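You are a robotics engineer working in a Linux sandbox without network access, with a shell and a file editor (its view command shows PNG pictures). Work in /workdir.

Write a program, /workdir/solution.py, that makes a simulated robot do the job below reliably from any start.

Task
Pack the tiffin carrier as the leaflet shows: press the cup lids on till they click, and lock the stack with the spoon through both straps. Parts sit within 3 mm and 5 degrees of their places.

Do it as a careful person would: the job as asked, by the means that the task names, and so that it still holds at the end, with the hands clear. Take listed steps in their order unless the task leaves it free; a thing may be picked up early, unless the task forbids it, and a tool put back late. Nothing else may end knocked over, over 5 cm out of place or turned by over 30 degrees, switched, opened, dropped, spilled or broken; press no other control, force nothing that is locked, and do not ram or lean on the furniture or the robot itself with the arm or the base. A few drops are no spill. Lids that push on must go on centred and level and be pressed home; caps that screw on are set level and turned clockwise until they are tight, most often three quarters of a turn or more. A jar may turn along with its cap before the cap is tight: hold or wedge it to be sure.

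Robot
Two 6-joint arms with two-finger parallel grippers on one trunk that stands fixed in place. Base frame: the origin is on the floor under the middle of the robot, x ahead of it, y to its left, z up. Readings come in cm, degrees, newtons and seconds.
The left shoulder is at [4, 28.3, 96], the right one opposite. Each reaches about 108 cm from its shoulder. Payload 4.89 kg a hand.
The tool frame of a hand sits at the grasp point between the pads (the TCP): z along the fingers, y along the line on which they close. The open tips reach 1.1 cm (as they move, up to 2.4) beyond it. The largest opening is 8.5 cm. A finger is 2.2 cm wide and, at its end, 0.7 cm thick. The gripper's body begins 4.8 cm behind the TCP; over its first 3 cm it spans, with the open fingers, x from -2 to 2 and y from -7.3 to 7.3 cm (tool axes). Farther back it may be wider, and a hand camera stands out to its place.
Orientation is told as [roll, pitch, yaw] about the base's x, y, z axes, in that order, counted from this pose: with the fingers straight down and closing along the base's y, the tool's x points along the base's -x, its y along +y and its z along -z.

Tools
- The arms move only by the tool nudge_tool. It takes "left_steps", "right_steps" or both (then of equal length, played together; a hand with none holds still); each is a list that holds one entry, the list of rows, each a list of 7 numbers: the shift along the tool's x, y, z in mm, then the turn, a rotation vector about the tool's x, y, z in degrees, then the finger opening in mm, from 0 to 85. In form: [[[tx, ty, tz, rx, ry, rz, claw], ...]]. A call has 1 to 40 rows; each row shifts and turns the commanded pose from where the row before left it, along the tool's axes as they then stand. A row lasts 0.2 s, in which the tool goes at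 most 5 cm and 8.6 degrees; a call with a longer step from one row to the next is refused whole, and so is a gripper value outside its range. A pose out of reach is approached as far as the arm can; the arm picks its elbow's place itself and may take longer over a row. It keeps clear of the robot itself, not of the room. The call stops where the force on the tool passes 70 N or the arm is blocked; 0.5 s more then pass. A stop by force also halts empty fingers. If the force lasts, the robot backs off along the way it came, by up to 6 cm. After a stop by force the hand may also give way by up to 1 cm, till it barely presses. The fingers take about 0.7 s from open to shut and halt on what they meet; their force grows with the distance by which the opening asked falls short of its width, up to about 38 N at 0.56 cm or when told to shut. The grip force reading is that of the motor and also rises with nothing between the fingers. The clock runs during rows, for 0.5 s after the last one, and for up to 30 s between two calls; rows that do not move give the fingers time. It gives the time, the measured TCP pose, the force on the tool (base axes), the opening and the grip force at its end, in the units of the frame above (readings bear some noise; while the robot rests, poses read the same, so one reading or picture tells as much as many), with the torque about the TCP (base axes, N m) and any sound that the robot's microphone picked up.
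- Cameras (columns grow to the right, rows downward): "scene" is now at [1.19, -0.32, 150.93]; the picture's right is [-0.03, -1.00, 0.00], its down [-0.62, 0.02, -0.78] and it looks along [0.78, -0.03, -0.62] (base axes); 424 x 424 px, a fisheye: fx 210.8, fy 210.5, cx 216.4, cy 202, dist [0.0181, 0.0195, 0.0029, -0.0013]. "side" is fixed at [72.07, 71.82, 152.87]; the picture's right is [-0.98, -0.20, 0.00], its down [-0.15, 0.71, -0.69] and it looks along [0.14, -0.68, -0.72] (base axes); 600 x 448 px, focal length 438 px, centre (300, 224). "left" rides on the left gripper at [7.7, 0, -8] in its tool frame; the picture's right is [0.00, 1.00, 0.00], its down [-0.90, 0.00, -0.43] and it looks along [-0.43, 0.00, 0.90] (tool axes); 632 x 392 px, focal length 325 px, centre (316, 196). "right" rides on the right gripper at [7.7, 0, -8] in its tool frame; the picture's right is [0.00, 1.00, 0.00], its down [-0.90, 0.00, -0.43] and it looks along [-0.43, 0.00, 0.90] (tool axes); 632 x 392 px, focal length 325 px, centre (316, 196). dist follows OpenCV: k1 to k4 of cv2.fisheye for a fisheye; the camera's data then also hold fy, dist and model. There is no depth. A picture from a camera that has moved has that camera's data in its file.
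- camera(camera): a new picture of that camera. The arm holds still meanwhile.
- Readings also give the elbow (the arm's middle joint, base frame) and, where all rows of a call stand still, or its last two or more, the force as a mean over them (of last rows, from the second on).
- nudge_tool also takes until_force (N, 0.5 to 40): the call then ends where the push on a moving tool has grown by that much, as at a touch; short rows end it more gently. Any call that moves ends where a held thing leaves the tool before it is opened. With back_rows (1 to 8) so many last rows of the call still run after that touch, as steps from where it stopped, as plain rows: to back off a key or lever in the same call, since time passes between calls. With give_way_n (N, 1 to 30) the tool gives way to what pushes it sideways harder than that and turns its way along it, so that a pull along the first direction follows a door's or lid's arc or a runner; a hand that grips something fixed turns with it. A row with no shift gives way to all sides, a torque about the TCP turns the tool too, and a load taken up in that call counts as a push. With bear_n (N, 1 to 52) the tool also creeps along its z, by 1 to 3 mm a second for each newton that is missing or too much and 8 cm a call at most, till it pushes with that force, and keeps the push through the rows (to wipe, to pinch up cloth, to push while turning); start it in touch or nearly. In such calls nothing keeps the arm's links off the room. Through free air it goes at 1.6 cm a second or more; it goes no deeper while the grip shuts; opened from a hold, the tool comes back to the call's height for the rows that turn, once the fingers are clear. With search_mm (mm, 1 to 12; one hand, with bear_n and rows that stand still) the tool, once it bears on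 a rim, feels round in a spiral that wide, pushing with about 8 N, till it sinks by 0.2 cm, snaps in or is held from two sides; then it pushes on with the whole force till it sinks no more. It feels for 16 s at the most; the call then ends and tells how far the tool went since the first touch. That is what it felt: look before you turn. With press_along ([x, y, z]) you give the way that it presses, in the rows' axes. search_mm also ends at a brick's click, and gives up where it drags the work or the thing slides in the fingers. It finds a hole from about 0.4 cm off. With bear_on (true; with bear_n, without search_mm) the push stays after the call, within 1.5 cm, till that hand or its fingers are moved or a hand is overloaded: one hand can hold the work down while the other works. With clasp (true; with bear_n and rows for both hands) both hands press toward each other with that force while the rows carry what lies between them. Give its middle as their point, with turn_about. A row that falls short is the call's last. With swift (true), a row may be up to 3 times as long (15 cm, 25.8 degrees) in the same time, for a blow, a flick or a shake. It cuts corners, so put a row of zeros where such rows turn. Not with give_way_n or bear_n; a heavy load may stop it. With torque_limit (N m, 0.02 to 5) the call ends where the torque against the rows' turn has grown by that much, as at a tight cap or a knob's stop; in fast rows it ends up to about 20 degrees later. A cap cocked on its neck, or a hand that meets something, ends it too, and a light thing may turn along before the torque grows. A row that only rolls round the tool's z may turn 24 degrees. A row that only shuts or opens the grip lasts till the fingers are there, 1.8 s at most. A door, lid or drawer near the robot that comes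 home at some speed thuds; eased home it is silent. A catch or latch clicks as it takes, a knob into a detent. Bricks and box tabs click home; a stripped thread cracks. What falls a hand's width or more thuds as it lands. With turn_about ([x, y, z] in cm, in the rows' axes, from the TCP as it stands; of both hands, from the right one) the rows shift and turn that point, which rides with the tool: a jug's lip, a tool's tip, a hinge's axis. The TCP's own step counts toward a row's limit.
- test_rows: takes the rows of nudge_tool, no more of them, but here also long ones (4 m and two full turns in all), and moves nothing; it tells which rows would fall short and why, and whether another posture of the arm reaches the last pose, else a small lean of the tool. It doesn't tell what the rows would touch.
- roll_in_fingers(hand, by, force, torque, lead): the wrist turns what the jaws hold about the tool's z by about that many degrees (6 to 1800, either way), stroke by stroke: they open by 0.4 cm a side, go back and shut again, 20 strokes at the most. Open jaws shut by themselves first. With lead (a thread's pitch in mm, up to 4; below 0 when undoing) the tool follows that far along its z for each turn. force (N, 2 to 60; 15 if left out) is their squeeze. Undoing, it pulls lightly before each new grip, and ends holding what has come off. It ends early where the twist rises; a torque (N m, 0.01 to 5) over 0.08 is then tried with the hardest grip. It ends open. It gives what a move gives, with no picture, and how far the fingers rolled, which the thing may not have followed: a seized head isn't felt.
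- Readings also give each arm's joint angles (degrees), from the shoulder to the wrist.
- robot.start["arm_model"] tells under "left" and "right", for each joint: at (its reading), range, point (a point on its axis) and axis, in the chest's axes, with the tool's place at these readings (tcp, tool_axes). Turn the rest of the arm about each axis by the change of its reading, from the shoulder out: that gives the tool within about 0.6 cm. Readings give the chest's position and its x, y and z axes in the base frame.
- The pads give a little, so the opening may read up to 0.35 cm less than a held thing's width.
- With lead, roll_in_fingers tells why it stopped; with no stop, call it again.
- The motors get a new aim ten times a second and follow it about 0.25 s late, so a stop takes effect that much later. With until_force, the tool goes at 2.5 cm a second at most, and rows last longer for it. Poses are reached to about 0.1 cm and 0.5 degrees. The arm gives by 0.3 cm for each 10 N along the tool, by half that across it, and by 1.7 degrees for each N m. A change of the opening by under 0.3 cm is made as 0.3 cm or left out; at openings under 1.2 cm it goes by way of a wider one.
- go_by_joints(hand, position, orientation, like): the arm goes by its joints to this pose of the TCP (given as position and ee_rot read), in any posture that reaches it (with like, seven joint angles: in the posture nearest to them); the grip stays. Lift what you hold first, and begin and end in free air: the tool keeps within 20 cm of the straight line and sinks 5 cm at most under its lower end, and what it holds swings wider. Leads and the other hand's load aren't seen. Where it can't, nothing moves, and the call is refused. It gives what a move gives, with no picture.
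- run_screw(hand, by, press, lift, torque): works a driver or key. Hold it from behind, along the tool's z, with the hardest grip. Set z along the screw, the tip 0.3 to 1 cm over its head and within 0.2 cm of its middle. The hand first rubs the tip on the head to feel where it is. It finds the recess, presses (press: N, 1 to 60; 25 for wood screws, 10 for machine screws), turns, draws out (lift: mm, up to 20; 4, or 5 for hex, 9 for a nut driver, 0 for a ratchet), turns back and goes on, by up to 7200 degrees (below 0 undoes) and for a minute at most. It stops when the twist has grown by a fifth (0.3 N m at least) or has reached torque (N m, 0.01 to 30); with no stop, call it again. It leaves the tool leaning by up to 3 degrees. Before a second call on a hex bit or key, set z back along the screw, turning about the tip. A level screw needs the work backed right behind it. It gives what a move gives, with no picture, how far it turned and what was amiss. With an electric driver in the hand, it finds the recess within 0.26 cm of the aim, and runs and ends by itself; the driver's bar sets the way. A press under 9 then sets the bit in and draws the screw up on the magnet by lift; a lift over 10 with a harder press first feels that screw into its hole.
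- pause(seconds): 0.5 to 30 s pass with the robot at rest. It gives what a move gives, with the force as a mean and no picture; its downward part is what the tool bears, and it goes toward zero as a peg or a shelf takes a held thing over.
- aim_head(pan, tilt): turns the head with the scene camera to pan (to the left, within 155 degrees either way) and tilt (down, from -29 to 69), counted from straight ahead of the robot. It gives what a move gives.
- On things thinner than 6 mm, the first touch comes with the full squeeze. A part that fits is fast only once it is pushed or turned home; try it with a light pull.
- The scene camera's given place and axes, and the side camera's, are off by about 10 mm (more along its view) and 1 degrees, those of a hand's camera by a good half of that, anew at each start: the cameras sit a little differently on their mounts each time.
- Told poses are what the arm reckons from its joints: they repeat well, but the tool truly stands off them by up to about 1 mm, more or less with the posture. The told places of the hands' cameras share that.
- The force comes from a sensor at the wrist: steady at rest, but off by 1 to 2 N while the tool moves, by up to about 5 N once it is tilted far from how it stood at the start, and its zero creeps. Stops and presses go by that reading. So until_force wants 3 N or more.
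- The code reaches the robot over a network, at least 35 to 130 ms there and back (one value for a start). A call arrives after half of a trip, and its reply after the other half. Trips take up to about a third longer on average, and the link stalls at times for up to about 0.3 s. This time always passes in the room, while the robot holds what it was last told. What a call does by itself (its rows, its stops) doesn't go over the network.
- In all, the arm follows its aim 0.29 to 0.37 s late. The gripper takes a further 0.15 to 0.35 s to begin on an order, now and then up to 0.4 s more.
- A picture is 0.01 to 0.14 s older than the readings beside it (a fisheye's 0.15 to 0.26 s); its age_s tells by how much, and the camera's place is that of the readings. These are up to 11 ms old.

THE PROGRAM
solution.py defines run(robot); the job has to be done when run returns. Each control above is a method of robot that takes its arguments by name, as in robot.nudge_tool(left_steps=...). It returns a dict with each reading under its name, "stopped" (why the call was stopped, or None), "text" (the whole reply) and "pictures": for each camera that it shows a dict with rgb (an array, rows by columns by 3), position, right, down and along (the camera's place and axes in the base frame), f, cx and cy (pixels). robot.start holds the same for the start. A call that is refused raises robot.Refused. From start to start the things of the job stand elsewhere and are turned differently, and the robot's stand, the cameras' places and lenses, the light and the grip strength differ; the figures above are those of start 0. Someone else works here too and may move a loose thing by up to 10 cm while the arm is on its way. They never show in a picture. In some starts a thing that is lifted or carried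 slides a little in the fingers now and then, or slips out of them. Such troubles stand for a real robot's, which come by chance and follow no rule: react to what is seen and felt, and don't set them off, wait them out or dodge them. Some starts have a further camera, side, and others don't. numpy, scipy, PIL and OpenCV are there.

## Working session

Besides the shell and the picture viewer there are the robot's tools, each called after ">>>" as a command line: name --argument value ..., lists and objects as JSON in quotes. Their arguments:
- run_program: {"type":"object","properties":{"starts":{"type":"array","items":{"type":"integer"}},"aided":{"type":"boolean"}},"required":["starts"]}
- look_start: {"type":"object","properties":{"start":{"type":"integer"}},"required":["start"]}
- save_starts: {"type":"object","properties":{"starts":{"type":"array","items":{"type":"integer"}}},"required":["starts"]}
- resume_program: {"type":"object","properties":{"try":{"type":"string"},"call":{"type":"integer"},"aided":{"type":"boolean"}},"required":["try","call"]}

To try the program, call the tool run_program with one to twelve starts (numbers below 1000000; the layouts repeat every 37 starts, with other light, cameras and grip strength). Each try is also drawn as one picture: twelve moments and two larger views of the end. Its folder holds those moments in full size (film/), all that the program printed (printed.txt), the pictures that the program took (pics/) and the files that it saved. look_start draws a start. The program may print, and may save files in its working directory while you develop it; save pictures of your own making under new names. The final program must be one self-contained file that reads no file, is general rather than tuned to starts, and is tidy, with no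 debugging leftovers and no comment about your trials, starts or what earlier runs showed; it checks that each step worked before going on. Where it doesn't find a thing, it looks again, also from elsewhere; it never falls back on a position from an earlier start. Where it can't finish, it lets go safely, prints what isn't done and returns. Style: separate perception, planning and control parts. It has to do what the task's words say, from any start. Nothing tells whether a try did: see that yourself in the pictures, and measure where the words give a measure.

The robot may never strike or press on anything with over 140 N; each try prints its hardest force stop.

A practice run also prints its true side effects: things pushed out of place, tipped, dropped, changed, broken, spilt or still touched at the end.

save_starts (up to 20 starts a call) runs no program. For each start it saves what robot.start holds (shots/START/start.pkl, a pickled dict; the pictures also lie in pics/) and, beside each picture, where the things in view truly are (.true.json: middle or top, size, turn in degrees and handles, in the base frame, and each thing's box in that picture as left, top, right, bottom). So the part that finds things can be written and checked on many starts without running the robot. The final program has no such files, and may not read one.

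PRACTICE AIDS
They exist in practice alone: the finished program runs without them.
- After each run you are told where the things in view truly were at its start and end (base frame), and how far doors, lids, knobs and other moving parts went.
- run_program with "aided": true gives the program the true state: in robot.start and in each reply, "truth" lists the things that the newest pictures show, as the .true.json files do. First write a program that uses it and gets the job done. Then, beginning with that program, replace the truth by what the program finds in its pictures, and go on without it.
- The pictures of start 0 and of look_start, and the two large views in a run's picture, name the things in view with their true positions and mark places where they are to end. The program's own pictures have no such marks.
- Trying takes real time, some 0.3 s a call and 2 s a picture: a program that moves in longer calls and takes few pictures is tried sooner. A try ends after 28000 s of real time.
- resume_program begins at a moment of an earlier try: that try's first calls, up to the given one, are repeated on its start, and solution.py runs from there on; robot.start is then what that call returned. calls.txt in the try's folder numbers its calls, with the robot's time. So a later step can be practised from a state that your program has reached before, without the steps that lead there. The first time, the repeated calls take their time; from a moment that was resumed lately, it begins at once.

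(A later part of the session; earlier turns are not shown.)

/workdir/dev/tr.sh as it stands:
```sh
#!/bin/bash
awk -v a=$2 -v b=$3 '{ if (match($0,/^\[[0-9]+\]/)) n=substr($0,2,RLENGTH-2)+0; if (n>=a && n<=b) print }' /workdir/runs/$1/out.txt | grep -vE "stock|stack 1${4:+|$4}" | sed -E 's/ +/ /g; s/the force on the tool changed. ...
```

>>> run_program --starts '[124,125,126,127,128,129,130,131,132,133,134,135]' --aided true

```text
start 124: the program ran to its end; ended at 1499 s after 640 calls; force stops 0; side effects: none; picture: runs/064_start124/film.png
truly, at the start (base frame, cm): tiffin frame middle [85.0, -2.4, 83.2], turned 116.0 degrees; deep tiffin tin middle [64.6, 15.2, 78.4], turned 18.0 degrees; tiffin cover middle [67.0, 39.2, 76.6], turned -130.0 degrees; flatbread tin middle [93.5, 38.2, 77.4], turned 166.0 degrees; relish cup middle [65.4, -22.6, 77.1], turned 89.0 degrees; tiffin divider middle [83.6, -42.9, 77.4], turned -1.0 degrees; fried dumpling middle [80.4, -22.5, 77.4], turned 89.0 degrees; relish cup middle [64.6, -36.0, 77.1], turned 161.0 degrees; deep tiffin tin middle [86.4, 22.0, 78.6], turned 86.0 degrees; fried dumpling middle [80.2, -29.3, 77.4], turned 129.0 degrees; tiffin handle middle [86.8, -28.1, 79.1], turned -91.0 degrees; relish cup middle [68.4, -45.5, 77.1], turned 28.0 degrees; fried dumpling middle [80.0, -36.1, 77.4], turned 169.0 degrees; locking spoon middle [92.5, -31.7, 76.7], turned -91.0 degrees; relish cup lid middle [73.1, -22.8, 76.7], turned 89.0 degrees; relish cup lid middle [72.0, -30.5, 76.7], turned -100.0 degrees
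truly, at the end (base frame, cm): tiffin frame middle [69.9, -2.1, 83.2], turned 90.0 degrees; deep tiffin tin middle [69.9, -2.1, 82.9], turned -12.0 degrees; tiffin cover middle [69.9, -2.0, 89.5], turned 141.0 degrees; flatbread tin middle [70.0, -2.0, 87.2], turned 88.0 degrees; relish cup middle [73.0, -2.1, 76.4], turned 66.0 degrees; tiffin divider middle [69.2, -1.0, 82.2], turned 30.0 degrees; fried dumpling middle [66.6, -2.0, 82.2], turned 89.0 degrees; deep tiffin tin middle [70.0, -2.1, 77.4], turned 17.0 degrees; fried dumpling middle [71.6, 0.8, 82.2], turned 159.0 degrees; tiffin handle middle [70.0, -2.1, 93.3], turned -90.0 degrees; relish cup middle [68.5, -4.7, 76.4], turned 103.0 degrees; fried dumpling middle [71.6, -5.1, 82.2], turned 149.0 degrees; locking spoon middle [70.0, -4.3, 90.9], turned -90.0 degrees; relish cup lid middle [68.5, -4.7, 78.6], turned 163.0 degrees; relish cup lid middle [73.0, -2.1, 78.6], turned -138.0 degrees; relish cup lid middle [68.5, 0.6, 78.6], turned 26.0 degrees
Setback: the cup isn't where it was.
The carrier is packed and locked.

start 125: the program ran to its end; ended at 1531 s after 644 calls; force stops 0; side effects: none; picture: runs/064_start125/film.png
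truly, at the start (base frame, cm): tiffin frame middle [85.1, -17.1, 83.2], turned 125.0 degrees; deep tiffin tin middle [72.1, 1.6, 78.6], turned -165.0 degrees; tiffin cover middle [71.6, 28.5, 76.6], turned 33.0 degrees; flatbread tin middle [90.7, 26.6, 77.4], turned -22.0 degrees; relish cup middle [71.0, -31.9, 77.1], turned 88.0 degrees; tiffin divider middle [88.8, -52.5, 77.4], turned -2.0 degrees; fried dumpling middle [85.9, -32.1, 77.4], turned 88.0 degrees; relish cup middle [70.6, -39.7, 77.1], turned 88.0 degrees; deep tiffin tin middle [91.2, 4.6, 78.6], turned 75.0 degrees; fried dumpling middle [85.6, -38.9, 77.4], turned 128.0 degrees; tiffin handle middle [92.2, -37.8, 79.1], turned -92.0 degrees; relish cup middle [70.2, -50.8, 77.1], turned 88.0 degrees; fried dumpling middle [85.3, -45.6, 77.4], turned 168.0 degrees; locking spoon middle [97.9, -41.6, 76.7], turned -92.0 degrees; relish cup lid middle [78.7, -32.2, 76.7], turned 88.0 degrees; relish cup lid middle [77.9, -42.3, 76.7], turned 13.0 degrees
truly, at the end (base frame, cm): tiffin frame middle [74.9, -16.2, 83.2], turned 90.0 degrees; deep tiffin tin middle [74.9, -16.2, 77.4], turned 115.0 degrees; tiffin cover middle [74.9, -16.2, 89.5], turned 53.0 degrees; flatbread tin middle [74.9, -16.1, 87.2], turned -2.0 degrees; tiffin divider middle [74.0, -15.0, 82.2], turned 30.0 degrees; fried dumpling middle [71.6, -16.1, 82.2], turned 90.0 degrees; relish cup middle [73.3, -13.5, 76.4], turned 40.0 degrees; deep tiffin tin middle [74.8, -16.2, 82.9], turned 86.0 degrees; fried dumpling middle [76.5, -13.3, 82.2], turned -131.0 degrees; tiffin handle middle [74.9, -16.2, 93.3], turned 90.0 degrees; relish cup middle [73.4, -18.9, 76.4], turned 169.0 degrees; fried dumpling middle [76.5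, -19.0, 82.2], turned 150.0 degrees; locking spoon middle [74.9, -18.5, 90.9], turned -91.0 degrees; relish cup lid middle [73.4, -18.9, 78.6], turned 160.0 degrees; relish cup lid middle [77.9, -16.2, 78.6], turned 58.0 degrees; relish cup lid middle [73.3, -13.5, 78.6], turned -117.0 degrees
The carrier is packed and locked.

start 126: the program ran to its end; ended at 1572 s after 661 calls; force stops 0; side effects: none; picture: runs/064_start126/film.png
truly, at the start (base frame, cm): tiffin frame middle [86.9, -4.7, 83.2], turned -158.0 degrees; deep tiffin tin middle [67.7, 18.5, 78.6], turned -85.0 degrees; tiffin cover middle [68.8, 34.6, 76.6], turned -91.0 degrees; flatbread tin middle [91.1, 37.3, 77.4], turned -101.0 degrees; relish cup middle [65.5, -18.4, 77.1], turned 91.0 degrees; tiffin divider middle [84.5, -38.0, 77.4], turned 1.0 degrees; fried dumpling middle [80.4, -17.7, 77.4], turned 91.0 degrees; relish cup middle [65.4, -28.9, 77.1], turned 3.0 degrees; deep tiffin tin middle [85.7, 21.2, 78.6], turned -18.0 degrees; fried dumpling middle [67.9, -44.5, 77.4], turned -46.0 degrees; tiffin handle middle [87.1, -23.1, 79.1], turned -89.0 degrees; relish cup middle [74.8, -43.8, 77.1], turned -8.0 degrees; fried dumpling middle [80.6, -31.3, 77.4], turned 171.0 degrees; locking spoon middle [92.9, -26.5, 76.7], turned -89.0 degrees; relish cup lid middle [73.2, -18.3, 76.7], turned 91.0 degrees; relish cup lid middle [73.3, -26.1, 76.7], turned 91.0 degrees
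truly, at the end (base frame, cm): tiffin frame middle [69.8, 0.0, 83.2], turned -88.0 degrees; deep tiffin tin middle [69.9, 0.0, 77.4], turned -154.0 degrees; tiffin cover middle [69.8, -0.1, 89.5], turned -130.0 degrees; flatbread tin middle [69.8, -0.1, 87.2], turned -161.0 degrees; relish cup middle [72.9, 0.0, 76.4], turned 83.0 degrees; tiffin divider middle [69.1, 1.1, 82.2], turned 32.0 degrees; fried dumpling middle [66.6, -0.1, 82.2], turned 80.0 degrees; relish cup middle [68.1, 2.6, 76.4], turned -57.0 degrees; deep tiffin tin middle [69.9, -0.1, 82.9], turned -68.0 degrees; fried dumpling middle [71.5, -2.8, 82.2], turned -86.0 degrees; tiffin handle middle [69.9, 0.0, 93.3], turned -88.0 degrees; relish cup middle [68.4, -2.7, 76.4], turned 61.0 degrees; fried dumpling middle [71.4, 2.9, 82.2], turned -129.0 degrees; locking spoon middle [69.9, -2.4, 90.9], turned -88.0 degrees; relish cup lid middle [68.4, -2.7, 78.6], turned 149.0 degrees; relish cup lid middle [68.1, 2.6, 78.6], turned 21.0 degrees
Setback: the cup isn't where it was.
The carrier is packed and locked.

start 127: the program ran to its end; ended at 1574 s after 700 calls; force stops 0; side effects: none; picture: runs/064_start127/film.png
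truly, at the start (base frame, cm): tiffin frame middle [75.8, -5.0, 83.2], turned -38.0 degrees; deep tiffin tin middle [65.5, 17.0, 78.6], turned -126.0 degrees; tiffin cover middle [67.3, 40.2, 76.4], turned 128.0 degrees; flatbread tin middle [91.4, 39.7, 77.2], turned -108.0 degrees; relish cup middle [65.6, -21.7, 77.1], turned 90.0 degrees; tiffin divider middle [84.3, -41.5, 77.4], turned 0.0 degrees; fried dumpling middle [74.2, -47.6, 77.4], turned 45.0 degrees; relish cup middle [65.1, -44.1, 77.1], turned -9.0 degrees; deep tiffin tin middle [84.2, 17.3, 78.6], turned -144.0 degrees; fried dumpling middle [81.2, -26.7, 77.4], turned 160.0 degrees; tiffin handle middle [87.1, -26.6, 79.1], turned -90.0 degrees; relish cup middle [65.6, -37.3, 77.1], turned 90.0 degrees; fried dumpling middle [80.5, -34.8, 77.4], turned 170.0 degrees; locking spoon middle [92.9, -30.1, 76.7], turned -90.0 degrees; relish cup lid middle [73.3, -21.7, 76.7], turned 90.0 degrees; relish cup lid middle [66.9, -30.2, 76.7], turned -35.0 degrees
truly, at the end (base frame, cm): tiffin frame middle [70.5, -4.7, 83.2], turned -91.0 degrees; deep tiffin tin middle [70.5, -4.7, 77.4], turned 175.0 degrees; tiffin cover middle [70.5, -4.7, 89.5], turned 66.0 degrees; flatbread tin middle [70.5, -4.7, 87.2], turned -179.0 degrees; relish cup middle [73.5, -4.8, 76.4], turned 83.0 degrees; tiffin divider middle [69.9, -3.5, 82.2], turned 28.0 degrees; fried dumpling middle [72.1, -7.5, 82.2], turned 3.0 degrees; relish cup middle [69.0, -2.0, 76.4], turned -25.0 degrees; deep tiffin tin middle [70.5, -4.6, 82.9], turned 160.0 degrees; fried dumpling middle [67.3, -4.4, 82.2], turned 159.0 degrees; tiffin handle middle [70.6, -4.7, 93.3], turned -92.0 degrees; relish cup middle [68.9, -7.4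, 76.4], turned 160.0 degrees; fried dumpling middle [72.2, -1.9, 82.2], turned -132.0 degrees; locking spoon middle [70.5, -6.9, 90.9], turned -91.0 degrees; relish cup lid middle [69.0, -2.0, 78.6], turned 152.0 degrees; relish cup lid middle [73.5, -4.8, 78.6], turned -2.0 degrees
Setback: the frame slipped out of the fingers.
Setback: the spoon slipped out of the fingers.
The carrier is packed and locked.

start 128: the program ran to its end; ended at 1503 s after 643 calls; force stops 0; side effects: none; picture: runs/064_start128/film.png
truly, at the start (base frame, cm): tiffin frame middle [76.6, -5.9, 83.2], turned -67.0 degrees; deep tiffin tin middle [67.5, 14.0, 78.6], turned 173.0 degrees; tiffin cover middle [64.7, 35.2, 76.6], turned 164.0 degrees; flatbread tin middle [91.6, 38.7, 77.4], turned 116.0 degrees; relish cup middle [74.3, -48.4, 77.1], turned 74.0 degrees; tiffin divider middle [84.5, -42.7, 77.4], turned 0.0 degrees; fried dumpling middle [80.7, -22.3, 77.4], turned 90.0 degrees; relish cup middle [65.8, -30.6, 77.1], turned 90.0 degrees; deep tiffin tin middle [87.6, 23.0, 78.6], turned 84.0 degrees; fried dumpling middle [80.7, -29.1, 77.4], turned 130.0 degrees; tiffin handle middle [87.3, -27.8, 79.1], turned -90.0 degrees; relish cup middle [65.8, -38.4, 77.1], turned 90.0 degrees; fried dumpling middle [80.7, -35.9, 77.4], turned 170.0 degrees; locking spoon middle [93.1, -31.3, 76.7], turned -90.0 degrees; relish cup lid middle [73.3, -20.4, 76.7], turned 83.0 degrees; relish cup lid middle [73.5, -30.6, 76.7], turned 90.0 degrees
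truly, at the end (base frame, cm): tiffin frame middle [70.3, -3.7, 83.2], turned -90.0 degrees; deep tiffin tin middle [70.3, -3.6, 77.4], turned 115.0 degrees; tiffin cover middle [70.1, -3.6, 89.5], turned 144.0 degrees; flatbread tin middle [70.2, -3.6, 87.2], turned 58.0 degrees; relish cup middle [73.3, -3.6, 76.4], turned 89.0 degrees; tiffin divider middle [69.6, -2.4, 82.2], turned 30.0 degrees; fried dumpling middle [66.9, -3.7, 82.2], turned 90.0 degrees; relish cup middle [68.7, -0.9, 76.4], turned 11.0 degrees; deep tiffin tin middle [70.2, -3.7, 82.9], turned 46.0 degrees; fried dumpling middle [71.9, -0.8, 82.2], turned 161.0 degrees; tiffin handle middle [70.2, -3.6, 93.3], turned -90.0 degrees; relish cup middle [68.6, -6.4, 76.4], turned 160.0 degrees; fried dumpling middle [71.8, -6.5, 82.2], turned 149.0 degrees; locking spoon middle [70.2, -6.0, 90.9], turned -90.0 degrees; relish cup lid middle [73.3, -3.6, 78.6], turned 107.0 degrees; relish cup lid middle [68.6, -6.4, 78.6], turned 160.0 degrees
Setback: the cover slipped out of the fingers.
The carrier is packed and locked.

start 129: the program ran to its end; ended at 1712 s after 779 calls; force stops 0; side effects: none; picture: runs/064_start129/film.png
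truly, at the start (base frame, cm): tiffin frame middle [76.4, -14.5, 83.2], turned 103.0 degrees; deep tiffin tin middle [70.2, 9.2, 78.6], turned 147.0 degrees; tiffin cover middle [68.8, 32.4, 76.4], turned 168.0 degrees; flatbread tin middle [92.4, 30.4, 77.4], turned -61.0 degrees; relish cup middle [65.6, -30.5, 77.1], turned -108.0 degrees; tiffin divider middle [77.3, -57.8, 77.4], turned -144.0 degrees; fried dumpling middle [80.9, -31.0, 77.4], turned 90.0 degrees; relish cup middle [66.0, -39.3, 77.1], turned 90.0 degrees; deep tiffin tin middle [87.3, 8.7, 78.6], turned 90.0 degrees; fried dumpling middle [80.9, -37.8, 77.4], turned 130.0 degrees; tiffin handle middle [87.5, -36.5, 79.1], turned -90.0 degrees; relish cup middle [65.0, -48.8, 77.1], turned 179.0 degrees; fried dumpling middle [94.3, -55.1, 77.4], turned -141.0 degrees; locking spoon middle [93.3, -40.0, 76.7], turned -90.0 degrees; relish cup lid middle [74.0, -27.6, 76.2], turned 136.0 degrees; relish cup lid middle [66.1, -56.6, 76.7], turned -158.0 degrees
truly, at the end (base frame, cm): tiffin frame middle [70.6, -13.4, 83.2], turned 91.0 degrees; deep tiffin tin middle [70.6, -13.4, 77.4], turned 77.0 degrees; tiffin cover middle [70.6, -13.6, 89.5], turned 122.0 degrees; flatbread tin middle [70.5, -13.5, 87.2], turned -101.0 degrees; relish cup middle [73.6, -13.4, 76.4], turned -106.0 degrees; tiffin divider middle [71.9, -13.4, 82.2], turned -88.0 degrees; fried dumpling middle [72.2, -16.2, 82.2], turned 61.0 degrees; relish cup middle [69.0, -10.8, 76.4], turned 40.0 degrees; deep tiffin tin middle [70.5, -13.5, 82.9], turned 70.0 degrees; fried dumpling middle [72.0, -10.6, 82.2], turned -162.0 degrees; tiffin handle middle [70.7, -13.5, 93.3], turned 91.0 degrees; relish cup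 middle [69.1, -16.2, 76.4], turned -100.0 degrees; fried dumpling middle [67.3, -13.5, 82.2], turned -11.0 degrees; locking spoon middle [70.7, -15.8, 90.9], turned -89.0 degrees; relish cup lid middle [69.1, -16.2, 78.6], turned 55.0 degrees; relish cup lid middle [73.6, -13.4, 78.6], turned -129.0 degrees
Setback: the cup isn't where it was.
Setback: there is no clear way.
Setback: the cover slipped out of the fingers.
Setback: the spoon slipped out of the fingers.
The carrier is packed and locked.

start 130: the program ran to its end; ended at 1508 s after 637 calls; force stops 0; side effects: none; picture: runs/064_start130/film.png
truly, at the start (base frame, cm): tiffin frame middle [86.7, -1.3, 83.2], turned -178.0 degrees; deep tiffin tin middle [69.1, 17.2, 78.6], turned 30.0 degrees; tiffin cover middle [70.4, 35.9, 76.6], turned 60.0 degrees; flatbread tin middle [94.0, 38.7, 77.4], turned 38.0 degrees; relish cup middle [65.4, -19.8, 77.1], turned -134.0 degrees; tiffin divider middle [82.3, -44.0, 77.4], turned -6.0 degrees; fried dumpling middle [80.7, -23.3, 77.4], turned 84.0 degrees; relish cup middle [64.9, -28.2, 77.1], turned -165.0 degrees; deep tiffin tin middle [87.1, 16.4, 78.6], turned 87.0 degrees; fried dumpling middle [91.4, -48.6, 77.4], turned -108.0 degrees; tiffin handle middle [86.6, -29.5, 79.1], turned -96.0 degrees; relish cup middle [71.4, -38.9, 77.1], turned 92.0 degrees; fried dumpling middle [79.2, -36.9, 77.4], turned 164.0 degrees; locking spoon middle [92.0, -33.6, 76.7], turned -96.0 degrees; relish cup lid middle [73.5, -23.1, 76.7], turned 84.0 degrees; relish cup lid middle [72.6, -30.8, 76.7], turned 84.0 degrees
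truly, at the end (base frame, cm): tiffin frame middle [69.7, -5.2, 83.2], turned 88.0 degrees; deep tiffin tin middle [69.7, -5.2, 77.4], turned -36.0 degrees; tiffin cover middle [69.7, -5.2, 89.5], turned 13.0 degrees; flatbread tin middle [69.7, -5.2, 87.2], turned -48.0 degrees; relish cup middle [72.7, -5.3, 76.4], turned -145.0 degrees; tiffin divider middle [69.0, -4.0, 82.2], turned 28.0 degrees; fried dumpling middle [71.4, -2.4, 82.2], turned 132.0 degrees; relish cup middle [68.2, -2.5, 76.4], turned 127.0 degrees; deep tiffin tin middle [69.7, -5.2, 82.9], turned 60.0 degrees; fried dumpling middle [66.4, -5.0, 82.2], turned 2.0 degrees; tiffin handle middle [69.7, -5.3, 93.3], turned -93.0 degrees; relish cup middle [68.0, -7.9, 76.4], turned 157.0 degrees; fried dumpling middle [71.1, -8.3, 82.2], turned 103.0 degrees; locking spoon middle [69.6, -7.5, 90.9], turned -92.0 degrees; relish cup lid middle [68.0, -7.9, 78.6], turned 128.0 degrees; relish cup lid middle [68.2, -2.5, 78.6], turned 13.0 degrees
Setback: the lid isn't where it was.
The carrier is packed and locked.

start 131: the program ran to its end; ended at 1574 s after 673 calls; force stops 0; side effects: none; picture: runs/064_start131/film.png
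truly, at the start (base frame, cm): tiffin frame middle [79.7, -10.6, 83.2], turned -12.0 degrees; deep tiffin tin middle [69.9, 11.5, 78.6], turned 31.0 degrees; tiffin cover middle [69.8, 36.8, 76.6], turned 139.0 degrees; flatbread tin middle [89.7, 34.2, 77.4], turned 3.0 degrees; relish cup middle [66.0, -26.5, 77.1], turned 90.0 degrees; tiffin divider middle [84.7, -46.3, 77.4], turned 0.0 degrees; fried dumpling middle [80.9, -26.0, 77.4], turned 90.0 degrees; relish cup middle [65.4, -50.8, 77.1], turned 92.0 degrees; deep tiffin tin middle [86.6, 16.3, 78.6], turned 92.0 degrees; fried dumpling middle [65.9, -33.5, 77.4], turned 83.0 degrees; tiffin handle middle [87.5, -31.5, 79.1], turned -90.0 degrees; relish cup middle [65.8, -41.0, 77.1], turned -169.0 degrees; fried dumpling middle [80.9, -39.6, 77.4], turned 170.0 degrees; locking spoon middle [93.3, -34.9, 76.7], turned -90.0 degrees; relish cup lid middle [73.7, -26.5, 76.7], turned 90.0 degrees; relish cup lid middle [73.7, -34.3, 76.7], turned 90.0 degrees
truly, at the end (base frame, cm): tiffin frame middle [70.0, -7.4, 83.2], turned -90.0 degrees; deep tiffin tin middle [70.1, -7.4, 77.4], turned -31.0 degrees; tiffin cover middle [70.0, -7.5, 89.5], turned 94.0 degrees; flatbread tin middle [70.1, -7.6, 87.2], turned -29.0 degrees; relish cup middle [73.1, -7.3, 76.4], turned 64.0 degrees; tiffin divider middle [69.3, -6.4, 82.2], turned 31.0 degrees; fried dumpling middle [66.7, -7.5, 82.2], turned 89.0 degrees; relish cup middle [68.5, -4.8, 76.4], turned 56.0 degrees; deep tiffin tin middle [70.0, -7.5, 82.9], turned 60.0 degrees; fried dumpling middle [71.7, -10.3, 82.2], turned 35.0 degrees; tiffin handle middle [70.0, -7.4, 93.3], turned 90.0 degrees; relish cup middle [68.5, -10.1, 76.4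], turned -94.0 degrees; fried dumpling middle [71.6, -4.6, 82.2], turned -121.0 degrees; locking spoon middle [70.1, -9.7, 90.9], turned -90.0 degrees; relish cup lid middle [68.5, -4.8, 78.6], turned 13.0 degrees; relish cup lid middle [73.1, -7.3, 78.6], turned 64.0 degrees
Setback: the divider has slid in the fingers.
The carrier is packed and locked.

start 132: the program ran to its end; ended at 1537 s after 643 calls; force stops 0; side effects: none; picture: runs/064_start132/film.png
truly, at the start (base frame, cm): tiffin frame middle [79.7, -9.8, 83.2], turned -127.0 degrees; deep tiffin tin middle [69.5, 11.7, 78.6], turned -77.0 degrees; tiffin cover middle [66.5, 35.5, 76.6], turned -28.0 degrees; flatbread tin middle [91.8, 35.4, 77.4], turned -96.0 degrees; relish cup middle [71.2, -41.7, 77.1], turned 162.0 degrees; tiffin divider middle [76.7, -55.3, 76.5], turned -90.0 degrees; fried dumpling middle [80.9, -26.0, 77.4], turned 90.0 degrees; relish cup middle [66.0, -34.3, 77.1], turned 90.0 degrees; deep tiffin tin middle [87.2, 16.4, 78.6], turned 5.0 degrees; fried dumpling middle [80.9, -32.8, 77.4], turned 130.0 degrees; tiffin handle middle [87.5, -31.5, 79.1], turned -90.0 degrees; relish cup middle [66.1, -52.6, 77.1], turned -132.0 degrees; fried dumpling middle [80.9, -39.6, 77.4], turned 170.0 degrees; locking spoon middle [93.3, -34.9, 76.7], turned -90.0 degrees; relish cup lid middle [73.7, -26.5, 76.7], turned 90.0 degrees; relish cup lid middle [73.7, -34.3, 76.7], turned 90.0 degrees
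truly, at the end (base frame, cm): tiffin frame middle [69.9, -6.9, 83.2], turned -89.0 degrees; deep tiffin tin middle [69.9, -6.9, 77.4], turned -137.0 degrees; tiffin cover middle [69.9, -6.8, 89.5], turned 23.0 degrees; flatbread tin middle [69.9, -6.9, 87.2], turned -156.0 degrees; relish cup middle [72.9, -6.8, 76.4], turned 173.0 degrees; tiffin divider middle [69.1, -5.8, 82.2], turned 31.0 degrees; fried dumpling middle [66.5, -6.9, 82.2], turned 90.0 degrees; relish cup middle [68.3, -4.3, 76.4], turned 36.0 degrees; deep tiffin tin middle [69.8, -6.8, 82.9], turned -15.0 degrees; fried dumpling middle [71.4, -4.0, 82.2], turned 162.0 degrees; tiffin handle middle [69.9, -6.9, 93.3], turned 92.0 degrees; fried dumpling middle [71.5, -9.6, 82.2], turned 151.0 degrees; locking spoon middle [70.1, -9.0, 90.9], turned -89.0 degrees; relish cup lid middle [68.3, -4.3, 78.6], turned 166.0 degrees; relish cup lid middle [72.9, -6.8, 78.6], turned 93.0 degrees; relish cup lid middle [68.3, -9.5, 78.6], turned -139.0 degrees
Setback: the lid isn't where it was.
The carrier is packed and locked.

start 133: the program ran to its end; ended at 1680 s after 780 calls; force stops 0; side effects: none; picture: runs/064_start133/film.png
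truly, at the start (base frame, cm): tiffin frame middle [92.9, -6.8, 83.2], turned 105.0 degrees; deep tiffin tin middle [75.6, 5.9, 78.6], turned -108.0 degrees; tiffin cover middle [73.5, 34.3, 76.4], turned 109.0 degrees; flatbread tin middle [94.2, 29.9, 77.4], turned -111.0 degrees; relish cup middle [71.2, -49.0, 77.1], turned -179.0 degrees; tiffin divider middle [82.9, -56.4, 76.5], turned 154.0 degrees; fried dumpling middle [76.6, -16.3, 75.9], turned -6.0 degrees; relish cup middle [70.0, -21.9, 76.4], turned 28.0 degrees; deep tiffin tin middle [90.7, 10.9, 78.6], turned 91.0 degrees; fried dumpling middle [69.9, -31.8, 77.4], turned -174.0 degrees; tiffin handle middle [92.5, -31.5, 79.1], turned -90.0 degrees; relish cup middle [71.0, -42.1, 77.1], turned 90.0 degrees; fried dumpling middle [85.9, -39.6, 77.4], turned 170.0 degrees; locking spoon middle [98.3, -35.0, 76.7], turned -90.0 degrees; relish cup lid middle [97.2, -52.5, 76.7], turned -139.0 degrees; relish cup lid middle [78.0, -30.6, 76.7], turned -60.0 degrees
truly, at the end (base frame, cm): tiffin frame middle [81.4, -6.1, 83.2], turned 84.0 degrees; deep tiffin tin middle [81.5, -6.2, 77.4], turned 161.0 degrees; tiffin cover middle [73.5, 34.4, 76.4], turned 109.0 degrees; flatbread tin middle [94.2, 29.9, 77.4], turned -111.0 degrees; relish cup middle [84.6, -6.5, 76.4], turned -121.0 degrees; tiffin divider middle [83.0, -6.4, 82.2], turned -97.0 degrees; fried dumpling middle [83.6, -3.4, 82.3], turned 113.0 degrees; relish cup middle [80.2, -3.4, 76.4], turned -103.0 degrees; deep tiffin tin middle [81.6, -6.1, 82.9], turned 85.0 degrees; fried dumpling middle [82.9, -9.1, 82.2], turned 122.0 degrees; tiffin handle middle [92.5, -31.5, 79.1], turned -90.0 degrees; relish cup middle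 [79.6, -8.6, 76.4], turned 164.0 degrees; fried dumpling middle [85.9, -39.6, 77.4], turned 170.0 degrees; locking spoon middle [98.3, -35.0, 76.7], turned -90.0 degrees; relish cup lid middle [79.6, -8.6, 78.6], turned 76.0 degrees; relish cup lid middle [84.6, -6.5, 78.6], turned -30.0 degrees
 where it was.
Setback: the dumpling isn't where it was.
Setback: the dumpling isn't where it was.
Setback: the dumpling isn't where it was.
Setback: the dumpling isn't where it was.
Setback: the dumpling isn't where it was.
Setback: the dumpling isn't where it was.
Setback: the dumpling isn't where it was.
Setback: the hand touched something.
Setback: the dumpling isn't where it was.
Setback: the dumpling isn't where it was.
Setback: the dumpling isn't where it was.
Stopped: too many tries have failed. Not done: divider, dumpling 1, dumpling 2, dumpling 3, flatbread tin, cover, handle, spoon

start 134: the program ran to its end; ended at 2081 s after 1017 calls; force stops 0; side effects: none; picture: runs/064_start134/film.png
truly, at the start (base frame, cm): tiffin frame middle [84.7, -4.6, 83.2], turned -174.0 degrees; deep tiffin tin middle [67.4, 18.4, 78.6], turned 22.0 degrees; tiffin cover middle [69.4, 36.7, 76.6], turned 108.0 degrees; flatbread tin middle [89.8, 32.6, 77.4], turned -28.0 degrees; relish cup middle [64.6, -27.2, 77.1], turned 60.0 degrees; tiffin divider middle [84.5, -47.7, 77.4], turned -1.0 degrees; fried dumpling middle [80.9, -27.3, 77.4], turned 89.0 degrees; relish cup middle [65.9, -35.5, 77.1], turned 89.0 degrees; deep tiffin tin middle [87.6, 14.2, 78.6], turned 88.0 degrees; fried dumpling middle [80.8, -34.1, 77.4], turned 129.0 degrees; tiffin handle middle [87.5, -32.9, 79.1], turned -91.0 degrees; relish cup middle [65.9, -43.3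, 77.1], turned 89.0 degrees; fried dumpling middle [70.0, -53.0, 77.4], turned 82.0 degrees; locking spoon middle [93.2, -36.4, 76.7], turned -91.0 degrees; relish cup lid middle [73.2, -23.4, 76.0], turned -29.0 degrees; relish cup lid middle [73.6, -35.5, 76.7], turned 89.0 degrees
truly, at the end (base frame, cm): tiffin frame middle [70.6, -8.7, 83.2], turned 90.0 degrees; deep tiffin tin middle [70.7, -8.8, 77.4], turned -49.0 degrees; tiffin cover middle [70.7, -8.8, 89.5], turned 68.0 degrees; flatbread tin middle [70.8, -8.8, 87.2], turned -69.0 degrees; relish cup middle [73.8, -8.7, 76.4], turned 59.0 degrees; tiffin divider middle [70.1, -7.6, 82.2], turned 30.0 degrees; fried dumpling middle [72.4, -5.9, 82.2], turned -177.0 degrees; relish cup middle [69.1, -6.1, 76.4], turned 20.0 degrees; deep tiffin tin middle [70.7, -8.8, 82.9], turned 79.0 degrees; fried dumpling middle [67.4, -8.8, 82.2], turned 133.0 degrees; tiffin handle middle [70.4, -9.5, 95.2], turned 91.0 degrees; relish cup middle [69.2, -11.5, 76.4], turned 161.0 degrees; fried dumpling middle [72.4, -11.6, 82.2], turned 46.0 degrees; locking spoon middle [93.2, -36.4, 76.7], turned -91.0 degrees; relish cup lid middle [69.2, -11.5, 78.6], turned 137.0 degrees; relish cup lid middle [69.1, -6.1, 78.6], turned -108.0 degrees
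Setback: the divider slipped out of the fingers.
Setback: the dumpling slipped out of the fingers.
Setback: the handle isn't where it was.
Setback: the handle isn't where it was.
Setback: the handle isn't where it was.
Setback: the handle isn't where it was.
Setback: the handle isn't where it was.
Setback: the handle isn't where it was.
Setback: the handle isn't where it was.
Setback: the handle isn't where it was.
Setback: the handle isn't where it was.
Setback: the handle isn't where it was.
Setback: the handle isn't where it was.
Stopped: too many tries have failed. Not done: handle, spoon

start 135: the program ran to its end; ended at 1466 s after 629 calls; force stops 0; side effects: none; picture: runs/064_start135/film.png
truly, at the start (base frame, cm): tiffin frame middle [83.0, -9.9, 83.2], turned -141.0 degrees; deep tiffin tin middle [78.2, 9.3, 78.6], turned 45.0 degrees; tiffin cover middle [85.9, 29.1, 76.6], turned 111.0 degrees; flatbread tin middle [103.3, 29.6, 77.4], turned -81.0 degrees; relish cup middle [74.6, -23.9, 77.1], turned -41.0 degrees; tiffin divider middle [93.8, -52.1, 77.4], turned 62.0 degrees; fried dumpling middle [74.9, -43.7, 77.4], turned -112.0 degrees; relish cup middle [76.0, -34.3, 77.1], turned 90.0 degrees; deep tiffin tin middle [96.1, 12.2, 78.6], turned 90.0 degrees; fried dumpling middle [90.9, -32.8, 77.4], turned 130.0 degrees; tiffin handle middle [97.5, -31.5, 79.1], turned -90.0 degrees; relish cup middle [80.7, -51.6, 77.1], turned -135.0 degrees; fried dumpling middle [90.9, -39.6, 77.4], turned 170.0 degrees; locking spoon middle [103.3, -34.9, 76.7], turned -90.0 degrees; relish cup lid middle [87.9, -24.8, 76.7], turned 142.0 degrees; relish cup lid middle [83.7, -34.3, 76.7], turned 90.0 degrees
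truly, at the end (base frame, cm): tiffin frame middle [80.0, -9.4, 83.2], turned -88.0 degrees; deep tiffin tin middle [80.0, -9.4, 77.4], turned -41.0 degrees; tiffin cover middle [80.0, -9.4, 89.5], turned 135.0 degrees; flatbread tin middle [80.0, -9.5, 87.2], turned -86.0 degrees; relish cup middle [83.1, -9.3, 76.4], turned -41.0 degrees; tiffin divider middle [79.3, -10.6, 82.2], turned 152.0 degrees; fried dumpling middle [81.6, -12.1, 82.2], turned -163.0 degrees; relish cup middle [78.3, -6.7, 76.4], turned 34.0 degrees; deep tiffin tin middle [79.9, -9.4, 82.9], turned 67.0 degrees; fried dumpling middle [76.7, -9.5, 82.2], turned 131.0 degrees; tiffin handle middle [79.9, -9.3, 93.3], turned -89.0 degrees; relish cup middle [78.5, -12.1, 76.4], turned -46.0 degrees; fried dumpling middle [81.5, -6.4, 82.2], turned -90.0 degrees; locking spoon middle [80.0, -11.7, 90.9], turned -88.0 degrees; relish cup lid middle [78.5, -12.1, 78.6], turned 60.0 degrees; relish cup lid middle [78.3, -6.7, 78.6], turned 27.0 degrees
The carrier is packed and locked.
```

```bash
cd /workdir; grep -n "PICK dumpling" runs/064_start133/out.txt | head -8; dev/tr.sh 064_start133 415 560 | cut -c1-130 | head -70
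```

```text
119:[381] PICK dumpling [ 69.91 -31.88  75.6 ] right slant 12 merit 0.35 t=640 sim=892
130:[413] PICK dumpling [ 76.65 -16.29  74.  ] right slant 12 merit 0.40 t=677 sim=958
145:[463] PICK dumpling [84.04 -4.07 80.46] right slant 12 merit -0.08 t=725 sim=1043
155:[484] PICK dumpling [84.16 -3.97 80.55] right slant 12 merit -0.10 t=752 sim=1088
165:[505] PICK dumpling [84.2  -3.9  80.55] right slant 12 merit -0.17 t=776 sim=1131
175:[523] PICK dumpling [84.22 -3.89 80.55] right slant 12 merit -0.14 t=795 sim=1162
185:[541] PICK dumpling [84.2  -3.93 80.55] right slant 12 merit -0.18 t=814 sim=1194
195:[562] PICK dumpling [84.21 -3.85 80.55] right slant 12 merit -0.18 t=839 sim=1235
[418] follow 2 True dumpling s0.63 tilt 0.0/141 err [ 0.03 0.01 -0.1 ] raw s0.70 z 74.11 t 0.0
[423] REPLY stopped in row 1 (right hand): the held thing left the tool; the commanded pose is now the measured one 
[427] held dumpling s0.37 tilt 0.2/141 err [ 0.04 -0.06 -0.09] moved [-0. 0. 0. 0. -0. 0.]
[428] REPLY thud
Setback: the dumpling slipped out of the fingers.
[443] stack 3 stack s0.57 tilt 0.0/0 err [ 0.04 -0.05 0.11] yaw 0.2
[443] SEAT divider s0.61 off [ 0.01 0.02 -0.03] tilt 1.0 yaw 0.8 misfit 0.24 true [-0. 0.05 0. ] 0
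[443] SEAT dumpling 1 s0.51 off [ 0. 0.02 -0. ] tilt 0.0 yaw -0.0 misfit 0.08 true [ 0.03 0. -0.1 ] 0
[443] look over [82.91 -4.72 87.49] ['dumpling']
[453] now missing ['dumpling'] cover s0.65 tilt 15.4/15 err [-0.08 -0.44 0.1 ]
[453] look over [ 76.63 -16.29 74. ] ['dumpling']
[463] now missing ['dumpling'] cover s0.65 tilt 15.4/15 err [-0.08 -0.44 0.1 ]
[463] PICK dumpling [84.04 -4.07 80.46] right slant 12 merit -0.08 t=725 sim=1043
[467] follow 1 False dumpling s0.31 tilt 0.0/102 err [-0.01 -0.07 0.05] raw s0.24 z 80.50 t 0.0
Setback: the dumpling isn't where it was.
[474] stack 3 stack s0.54 tilt 0.0/0 err [ 0.18 -0.06 0.12] yaw 0.1
[474] SEAT divider s0.61 off [ 0.01 0.08 -0.04] tilt 0.5 yaw 1.1 misfit 0.26 true [-0.02 0.25 0. ] 0
[474] SEAT dumpling 1 s0.50 off [-0.02 0.09 -0. ] tilt 0.0 yaw -0.0 misfit 0.30 true [ 0.01 0.25 -0.1 ] 0
[474] SEAT dumpling 2 s0.40 off [-0.13 0.94 -0. ] tilt 0.0 yaw 0.0 misfit 3.15 true [-0.15 1.06 0. ] 102
[474] look over [83.83 -4.47 87.42] []
[484] now missing [] cover s0.65 tilt 15.4/15 err [-0.08 -0.44 0.1 ]
[484] PICK dumpling [84.16 -3.97 80.55] right slant 12 merit -0.10 t=752 sim=1088
[488] follow 1 False dumpling s0.28 tilt 0.0/102 err [ 0.01 -0.13 0.05] raw s0.23 z 80.53 t 0.0
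Setback: the dumpling isn't where it was.
[495] stack 3 stack s0.51 tilt 0.0/0 err [ 0.18 -0.09 0.09] yaw 0.4
[495] SEAT divider s0.58 off [-0.03 0.12 -0.05] tilt 0.6 yaw 1.6 misfit 0.43 true [0.05 0.25 0. ] 0
[495] SEAT dumpling 1 s0.46 off [-0.07 0.16 -0. ] tilt 0.0 yaw -0.0 misfit 0.56 true [-0.06 0.25 -0.1 ] 0
[495] SEAT dumpling 2 s0.41 off [-0.11 0.89 -0. ] tilt 0.0 yaw 0.0 misfit 3.00 true [-0.14 1.05 0. ] 102
[495] look over [83.91 -4.26 87.6 ] []
[505] now missing [] cover s0.65 tilt 15.4/15 err [-0.08 -0.44 0.1 ]
[505] PICK dumpling [84.2 -3.9 80.55] right slant 12 merit -0.17 t=776 sim=1131
[507] follow 1 False dumpling s0.41 tilt 0.0/102 err [-0. -0.1 0.05] raw s0.23 z 80.54 t 0.0
Setback: the dumpling isn't where it was.
[513] stack 3 stack s0.50 tilt 0.0/0 err [ 0.17 -0.09 0.08] yaw 0.4
[513] SEAT divider s0.61 off [-0.02 0.13 -0.05] tilt 1.0 yaw 1.7 misfit 0.42 true [0.05 0.25 0. ] 0
[513] SEAT dumpling 1 s0.47 off [-0.06 0.18 -0. ] tilt 0.0 yaw -0.0 misfit 0.64 true [-0.06 0.25 -0.1 ] 0
[513] SEAT dumpling 2 s0.42 off [-0.13 0.92 -0. ] tilt 0.0 yaw 0.0 misfit 3.10 true [-0.14 1.05 0. ] 102
[513] look over [82.56 -5.93 97.4 ] []
[523] now missing [] cover s0.65 tilt 15.4/15 err [-0.08 -0.44 0.1 ]
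[523] PICK dumpling [84.22 -3.89 80.55] right slant 12 merit -0.14 t=795 sim=1162
[525] follow 1 False dumpling s0.42 tilt 0.0/102 err [ 0.02 -0.09 0.05] raw s0.22 z 80.53 t 0.0
Setback: the dumpling isn't where it was.
[531] stack 3 stack s0.51 tilt 0.0/0 err [ 0.17 -0.09 0.1 ] yaw 0.5
[531] SEAT divider s0.61 off [-0.02 0.14 -0.04] tilt 0.6 yaw 1.5 misfit 0.48 true [0.05 0.25 0. ] 0
[531] SEAT dumpling 1 s0.47 off [-0.03 0.17 -0. ] tilt 0.0 yaw -0.0 misfit 0.59 true [-0.06 0.25 -0.1 ] 0
[531] SEAT dumpling 2 s0.40 off [-0.08 0.91 -0. ] tilt 0.0 yaw 0.0 misfit 3.04 true [-0.14 1.05 0. ] 102
[531] look over [82.55 -5.91 97.44] []
[541] now missing [] cover s0.65 tilt 15.4/15 err [-0.08 -0.44 0.1 ]
[541] PICK dumpling [84.2 -3.93 80.55] right slant 12 merit -0.18 t=814 sim=1194
[545] follow 1 False dumpling s0.33 tilt 0.0/102 err [-0.07 -0.07 0.05] raw s0.27 z 80.51 t 0.0
Setback: the dumpling isn't where it was.
[552] stack 3 stack s0.51 tilt 0.0/0 err [ 0.16 -0.09 0.13] yaw 0.6
[552] SEAT divider s0.60 off [-0.03 0.12 -0.04] tilt 0.9 yaw 1.4 misfit 0.41 true [0.02 0.25 0. ] 0
[552] SEAT dumpling 1 s0.49 off [-0.08 0.17 -0. ] tilt 0.0 yaw -0.0 misfit 0.62 true [ 0.01 0.3 -0.1 ] 0
[552] SEAT dumpling 2 s0.38 off [-0.1 0.88 -0. ] tilt 0.0 yaw 0.0 misfit 2.96 true [-0.09 1. 0. ] 102
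[552] look over [83.91 -4.27 87.46] []
```

```bash
cd /workdir; grep -n "PICK handle" runs/064_start134/out.txt | head -3; awk '/PICK handle/{f=1} f' runs/064_start134/out.txt | sed -E 's/ +/ /g' | cut -c1-130 | head -50
```

```text
228:[690] PICK handle [ 87.52 -32.91  76.4 ] right slant 0 merit 1.65 t=1012 sim=1561
258:[772] PICK handle [70.44 -8.88 92.46] right slant 0 merit 1.65 t=1089 sim=1696
266:[795] PICK handle [70.43 -8.86 92.47] right slant 0 merit 1.65 t=1107 sim=1735
[690] PICK handle [ 87.52 -32.91 76.4 ] right slant 0 merit 1.65 t=1012 sim=1561
[697] follow 2 True handle s0.73 tilt 0.0/0 err [0. 0.01 0.05] yaw 0.4 raw s0.76 z 76.48 t 0.0
[704] held handle s0.60 tilt 0.3/1 err [ 0.06 -0.05 0.04] yaw -0.3 moved [ 0.05 0. 0. -0. 0. 0.26]
[704] stack 1 stack s0.47 tilt 0.0/0 err [ 0.09 -0.21 0.02] yaw 0.3
[707] held handle s0.63 tilt 0.3/0 err [ 0.09 -0.05 0.11] yaw -0.7 moved [-0. -0. 0. -0. 0. 0.04]
[707] stack 2 stack s0.50 tilt 0.0/0 err [ 0.09 -0.19 -0.01] yaw 0.3
[710] lowered 1.98 miss [ 0.05 -0.06 1.98] F [-0.5 -0.1 0.3] w 1.67
[712] held handle s0.57 tilt 0.2/0 err [ 0.04 -0.06 0.11] yaw -0.6 moved [ 0. 0.01 -0. -0. 0. -0.01]
[715] lowered 1.99 miss [-0.01 0.04 1.99] F [ 0.1 -0.4 0.3] w 1.67
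[717] held handle s0.57 tilt 0.3/1 err [ 0.06 -0.04 0.07] yaw -0.6 moved [-0. 0. 0. -0. 0. 0.04]
[721] lowered 0.93 miss [-0.04 -0.03 0.93] F [ 0.75 0.27 -0.56] w 1.67
[723] held handle s0.58 tilt 0.3/0 err [ 0.09 -0.02 0.05] yaw -0.6 moved [-0.01 -0. -0. -0. 0. 0.18]
[726] lowered 2.00 miss [0.01 0.02 2. ] F [ 0.3 -0.7 0.2] w 1.67
[728] held handle s0.60 tilt 0.3/0 err [ 0.03 -0. 0.12] yaw -0.5 moved [ 0.01 -0. -0. -0. 0. -0.09]
[731] lowered 1.54 miss [-0.02 -0.01 1.54] F [ 0.37 -1.04 0.3 ] w 1.67
[733] held handle s0.63 tilt 0.3/1 err [ 0.02 -0.06 0.08] yaw -0.6 moved [ 0. 0. -0. -0. 0. 0.01]
[736] lowered 1.54 miss [-0.08 0.05 1.54] F [-1.88 0.78 1.98] w 1.67
[738] held handle s0.60 tilt 0.2/0 err [ 0.01 -0.07 0.01] yaw -0.6 moved [ 0. -0. -0. -0. 0. 0.01]
[741] lowered 1.95 miss [-0.01 0.03 1.95] F [-0.2 0.1 0.1] w 1.67
[743] held handle s0.59 tilt 0.0/1 err [ 0.08 -0.04 0.06] yaw 0.1 moved [-0. 0. -0. -0. 0. -0.05]
[746] lowered 1.54 miss [-0.02 0.04 1.54] F [-1.02 -0.54 1.16] w 1.67
[748] held handle s0.60 tilt 0.1/1 err [ 0.02 -0.06 0.07] yaw 0.1 moved [-0.01 0. -0. -0. 0. -0. ]
[751] lowered 1.97 miss [0.04 0.09 1.97] F [0.3 0.2 0.3] w 1.67
[753] held handle s0.60 tilt 0.3/1 err [0.08 0.04 0.02] yaw 0.0 moved [-0.02 -0.01 -0.02 -0. 0. 0.08]
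[756] lowered 1.52 miss [-0.03 -0.04 1.52] F [-0.58 0.19 1.09] w 1.67
[758] held handle s0.38 tilt 1.4/0 err [ 0.1 0.43 -0.59] yaw 0.1 moved [-0.32 0.02 -0.39 -0. -0. 0.01]
[761] lowered 0.33 miss [-0.05 0.07 0.33] F [0.8 0.1 0.9] w 1.67
[772] stack 3 stack s0.50 tilt 0.0/0 err [ 0.17 -0.1 0.22] yaw 6.6
[772] SEAT handle s0.46 off [ 0.04 -0.34 1.91] tilt 3.0 yaw -6.2 misfit 5.52 true [ 0.8 -0.2 1.95] 0
[772] stock
[772] PICK handle [70.44 -8.88 92.46] right slant 0 merit 1.65 t=1089 sim=1696
[775] follow 1 False handle s0.46 tilt 3.0/0 err [0.04 0.62 0.01] yaw -0.6 raw s0.41 z 92.42 t 3.0
Setback: the handle isn't where it was.
[782] stack 3 stack s0.50 tilt 0.0/0 err [ 0.17 -0.07 0.19] yaw 4.1
[782] SEAT handle s0.49 off [ 0.06 -0.36 1.92] tilt 3.1 yaw -3.7 misfit 5.51 true [ 0.8 -0.2 1.95] 0
[782] look over [ 70.24 -9.23 104.04] []
[795] now missing [] spoon s0.74 tilt 0.0/0 err [0.07 0.01 0. ] yaw 0.2
[795] stock
[795] PICK handle [70.43 -8.86 92.47] right slant 0 merit 1.65 t=1107 sim=1735
[798] follow 1 False handle s0.49 tilt 3.1/0 err [0.03 0.64 0.02] yaw -0.6 raw s0.40 z 92.43 t 3.3
Setback: the handle isn't where it was.
[805] stack 3 stack s0.51 tilt 0.0/0 err [ 0.19 -0.06 0.19] yaw 4.0
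[805] SEAT handle s0.46 off [ 0.07 -0.37 1.92] tilt 3.4 yaw -3.6 misfit 5.55 true [ 0.8 -0.2 1.95] 0
[805] look over [ 70.12 -9.15 104.08] []
[820] now missing [] spoon s0.74 tilt 0.0/0 err [0.07 0.01 0. ] yaw 0.2
[820] stock
[820] PICK handle [70.43 -8.86 92.47] right slant 0 merit 1.65 t=1125 sim=1773
[823] follow 1 False handle s0.46 tilt 3.4/0 err [0.03 0.64 0.02] yaw -0.6 raw s0.38 z 92.43 t 3.5
Setback: the handle isn't where it was.
[830] stack 3 stack s0.50 tilt 0.0/0 err [ 0.19 -0.07 0.19] yaw 3.9
```

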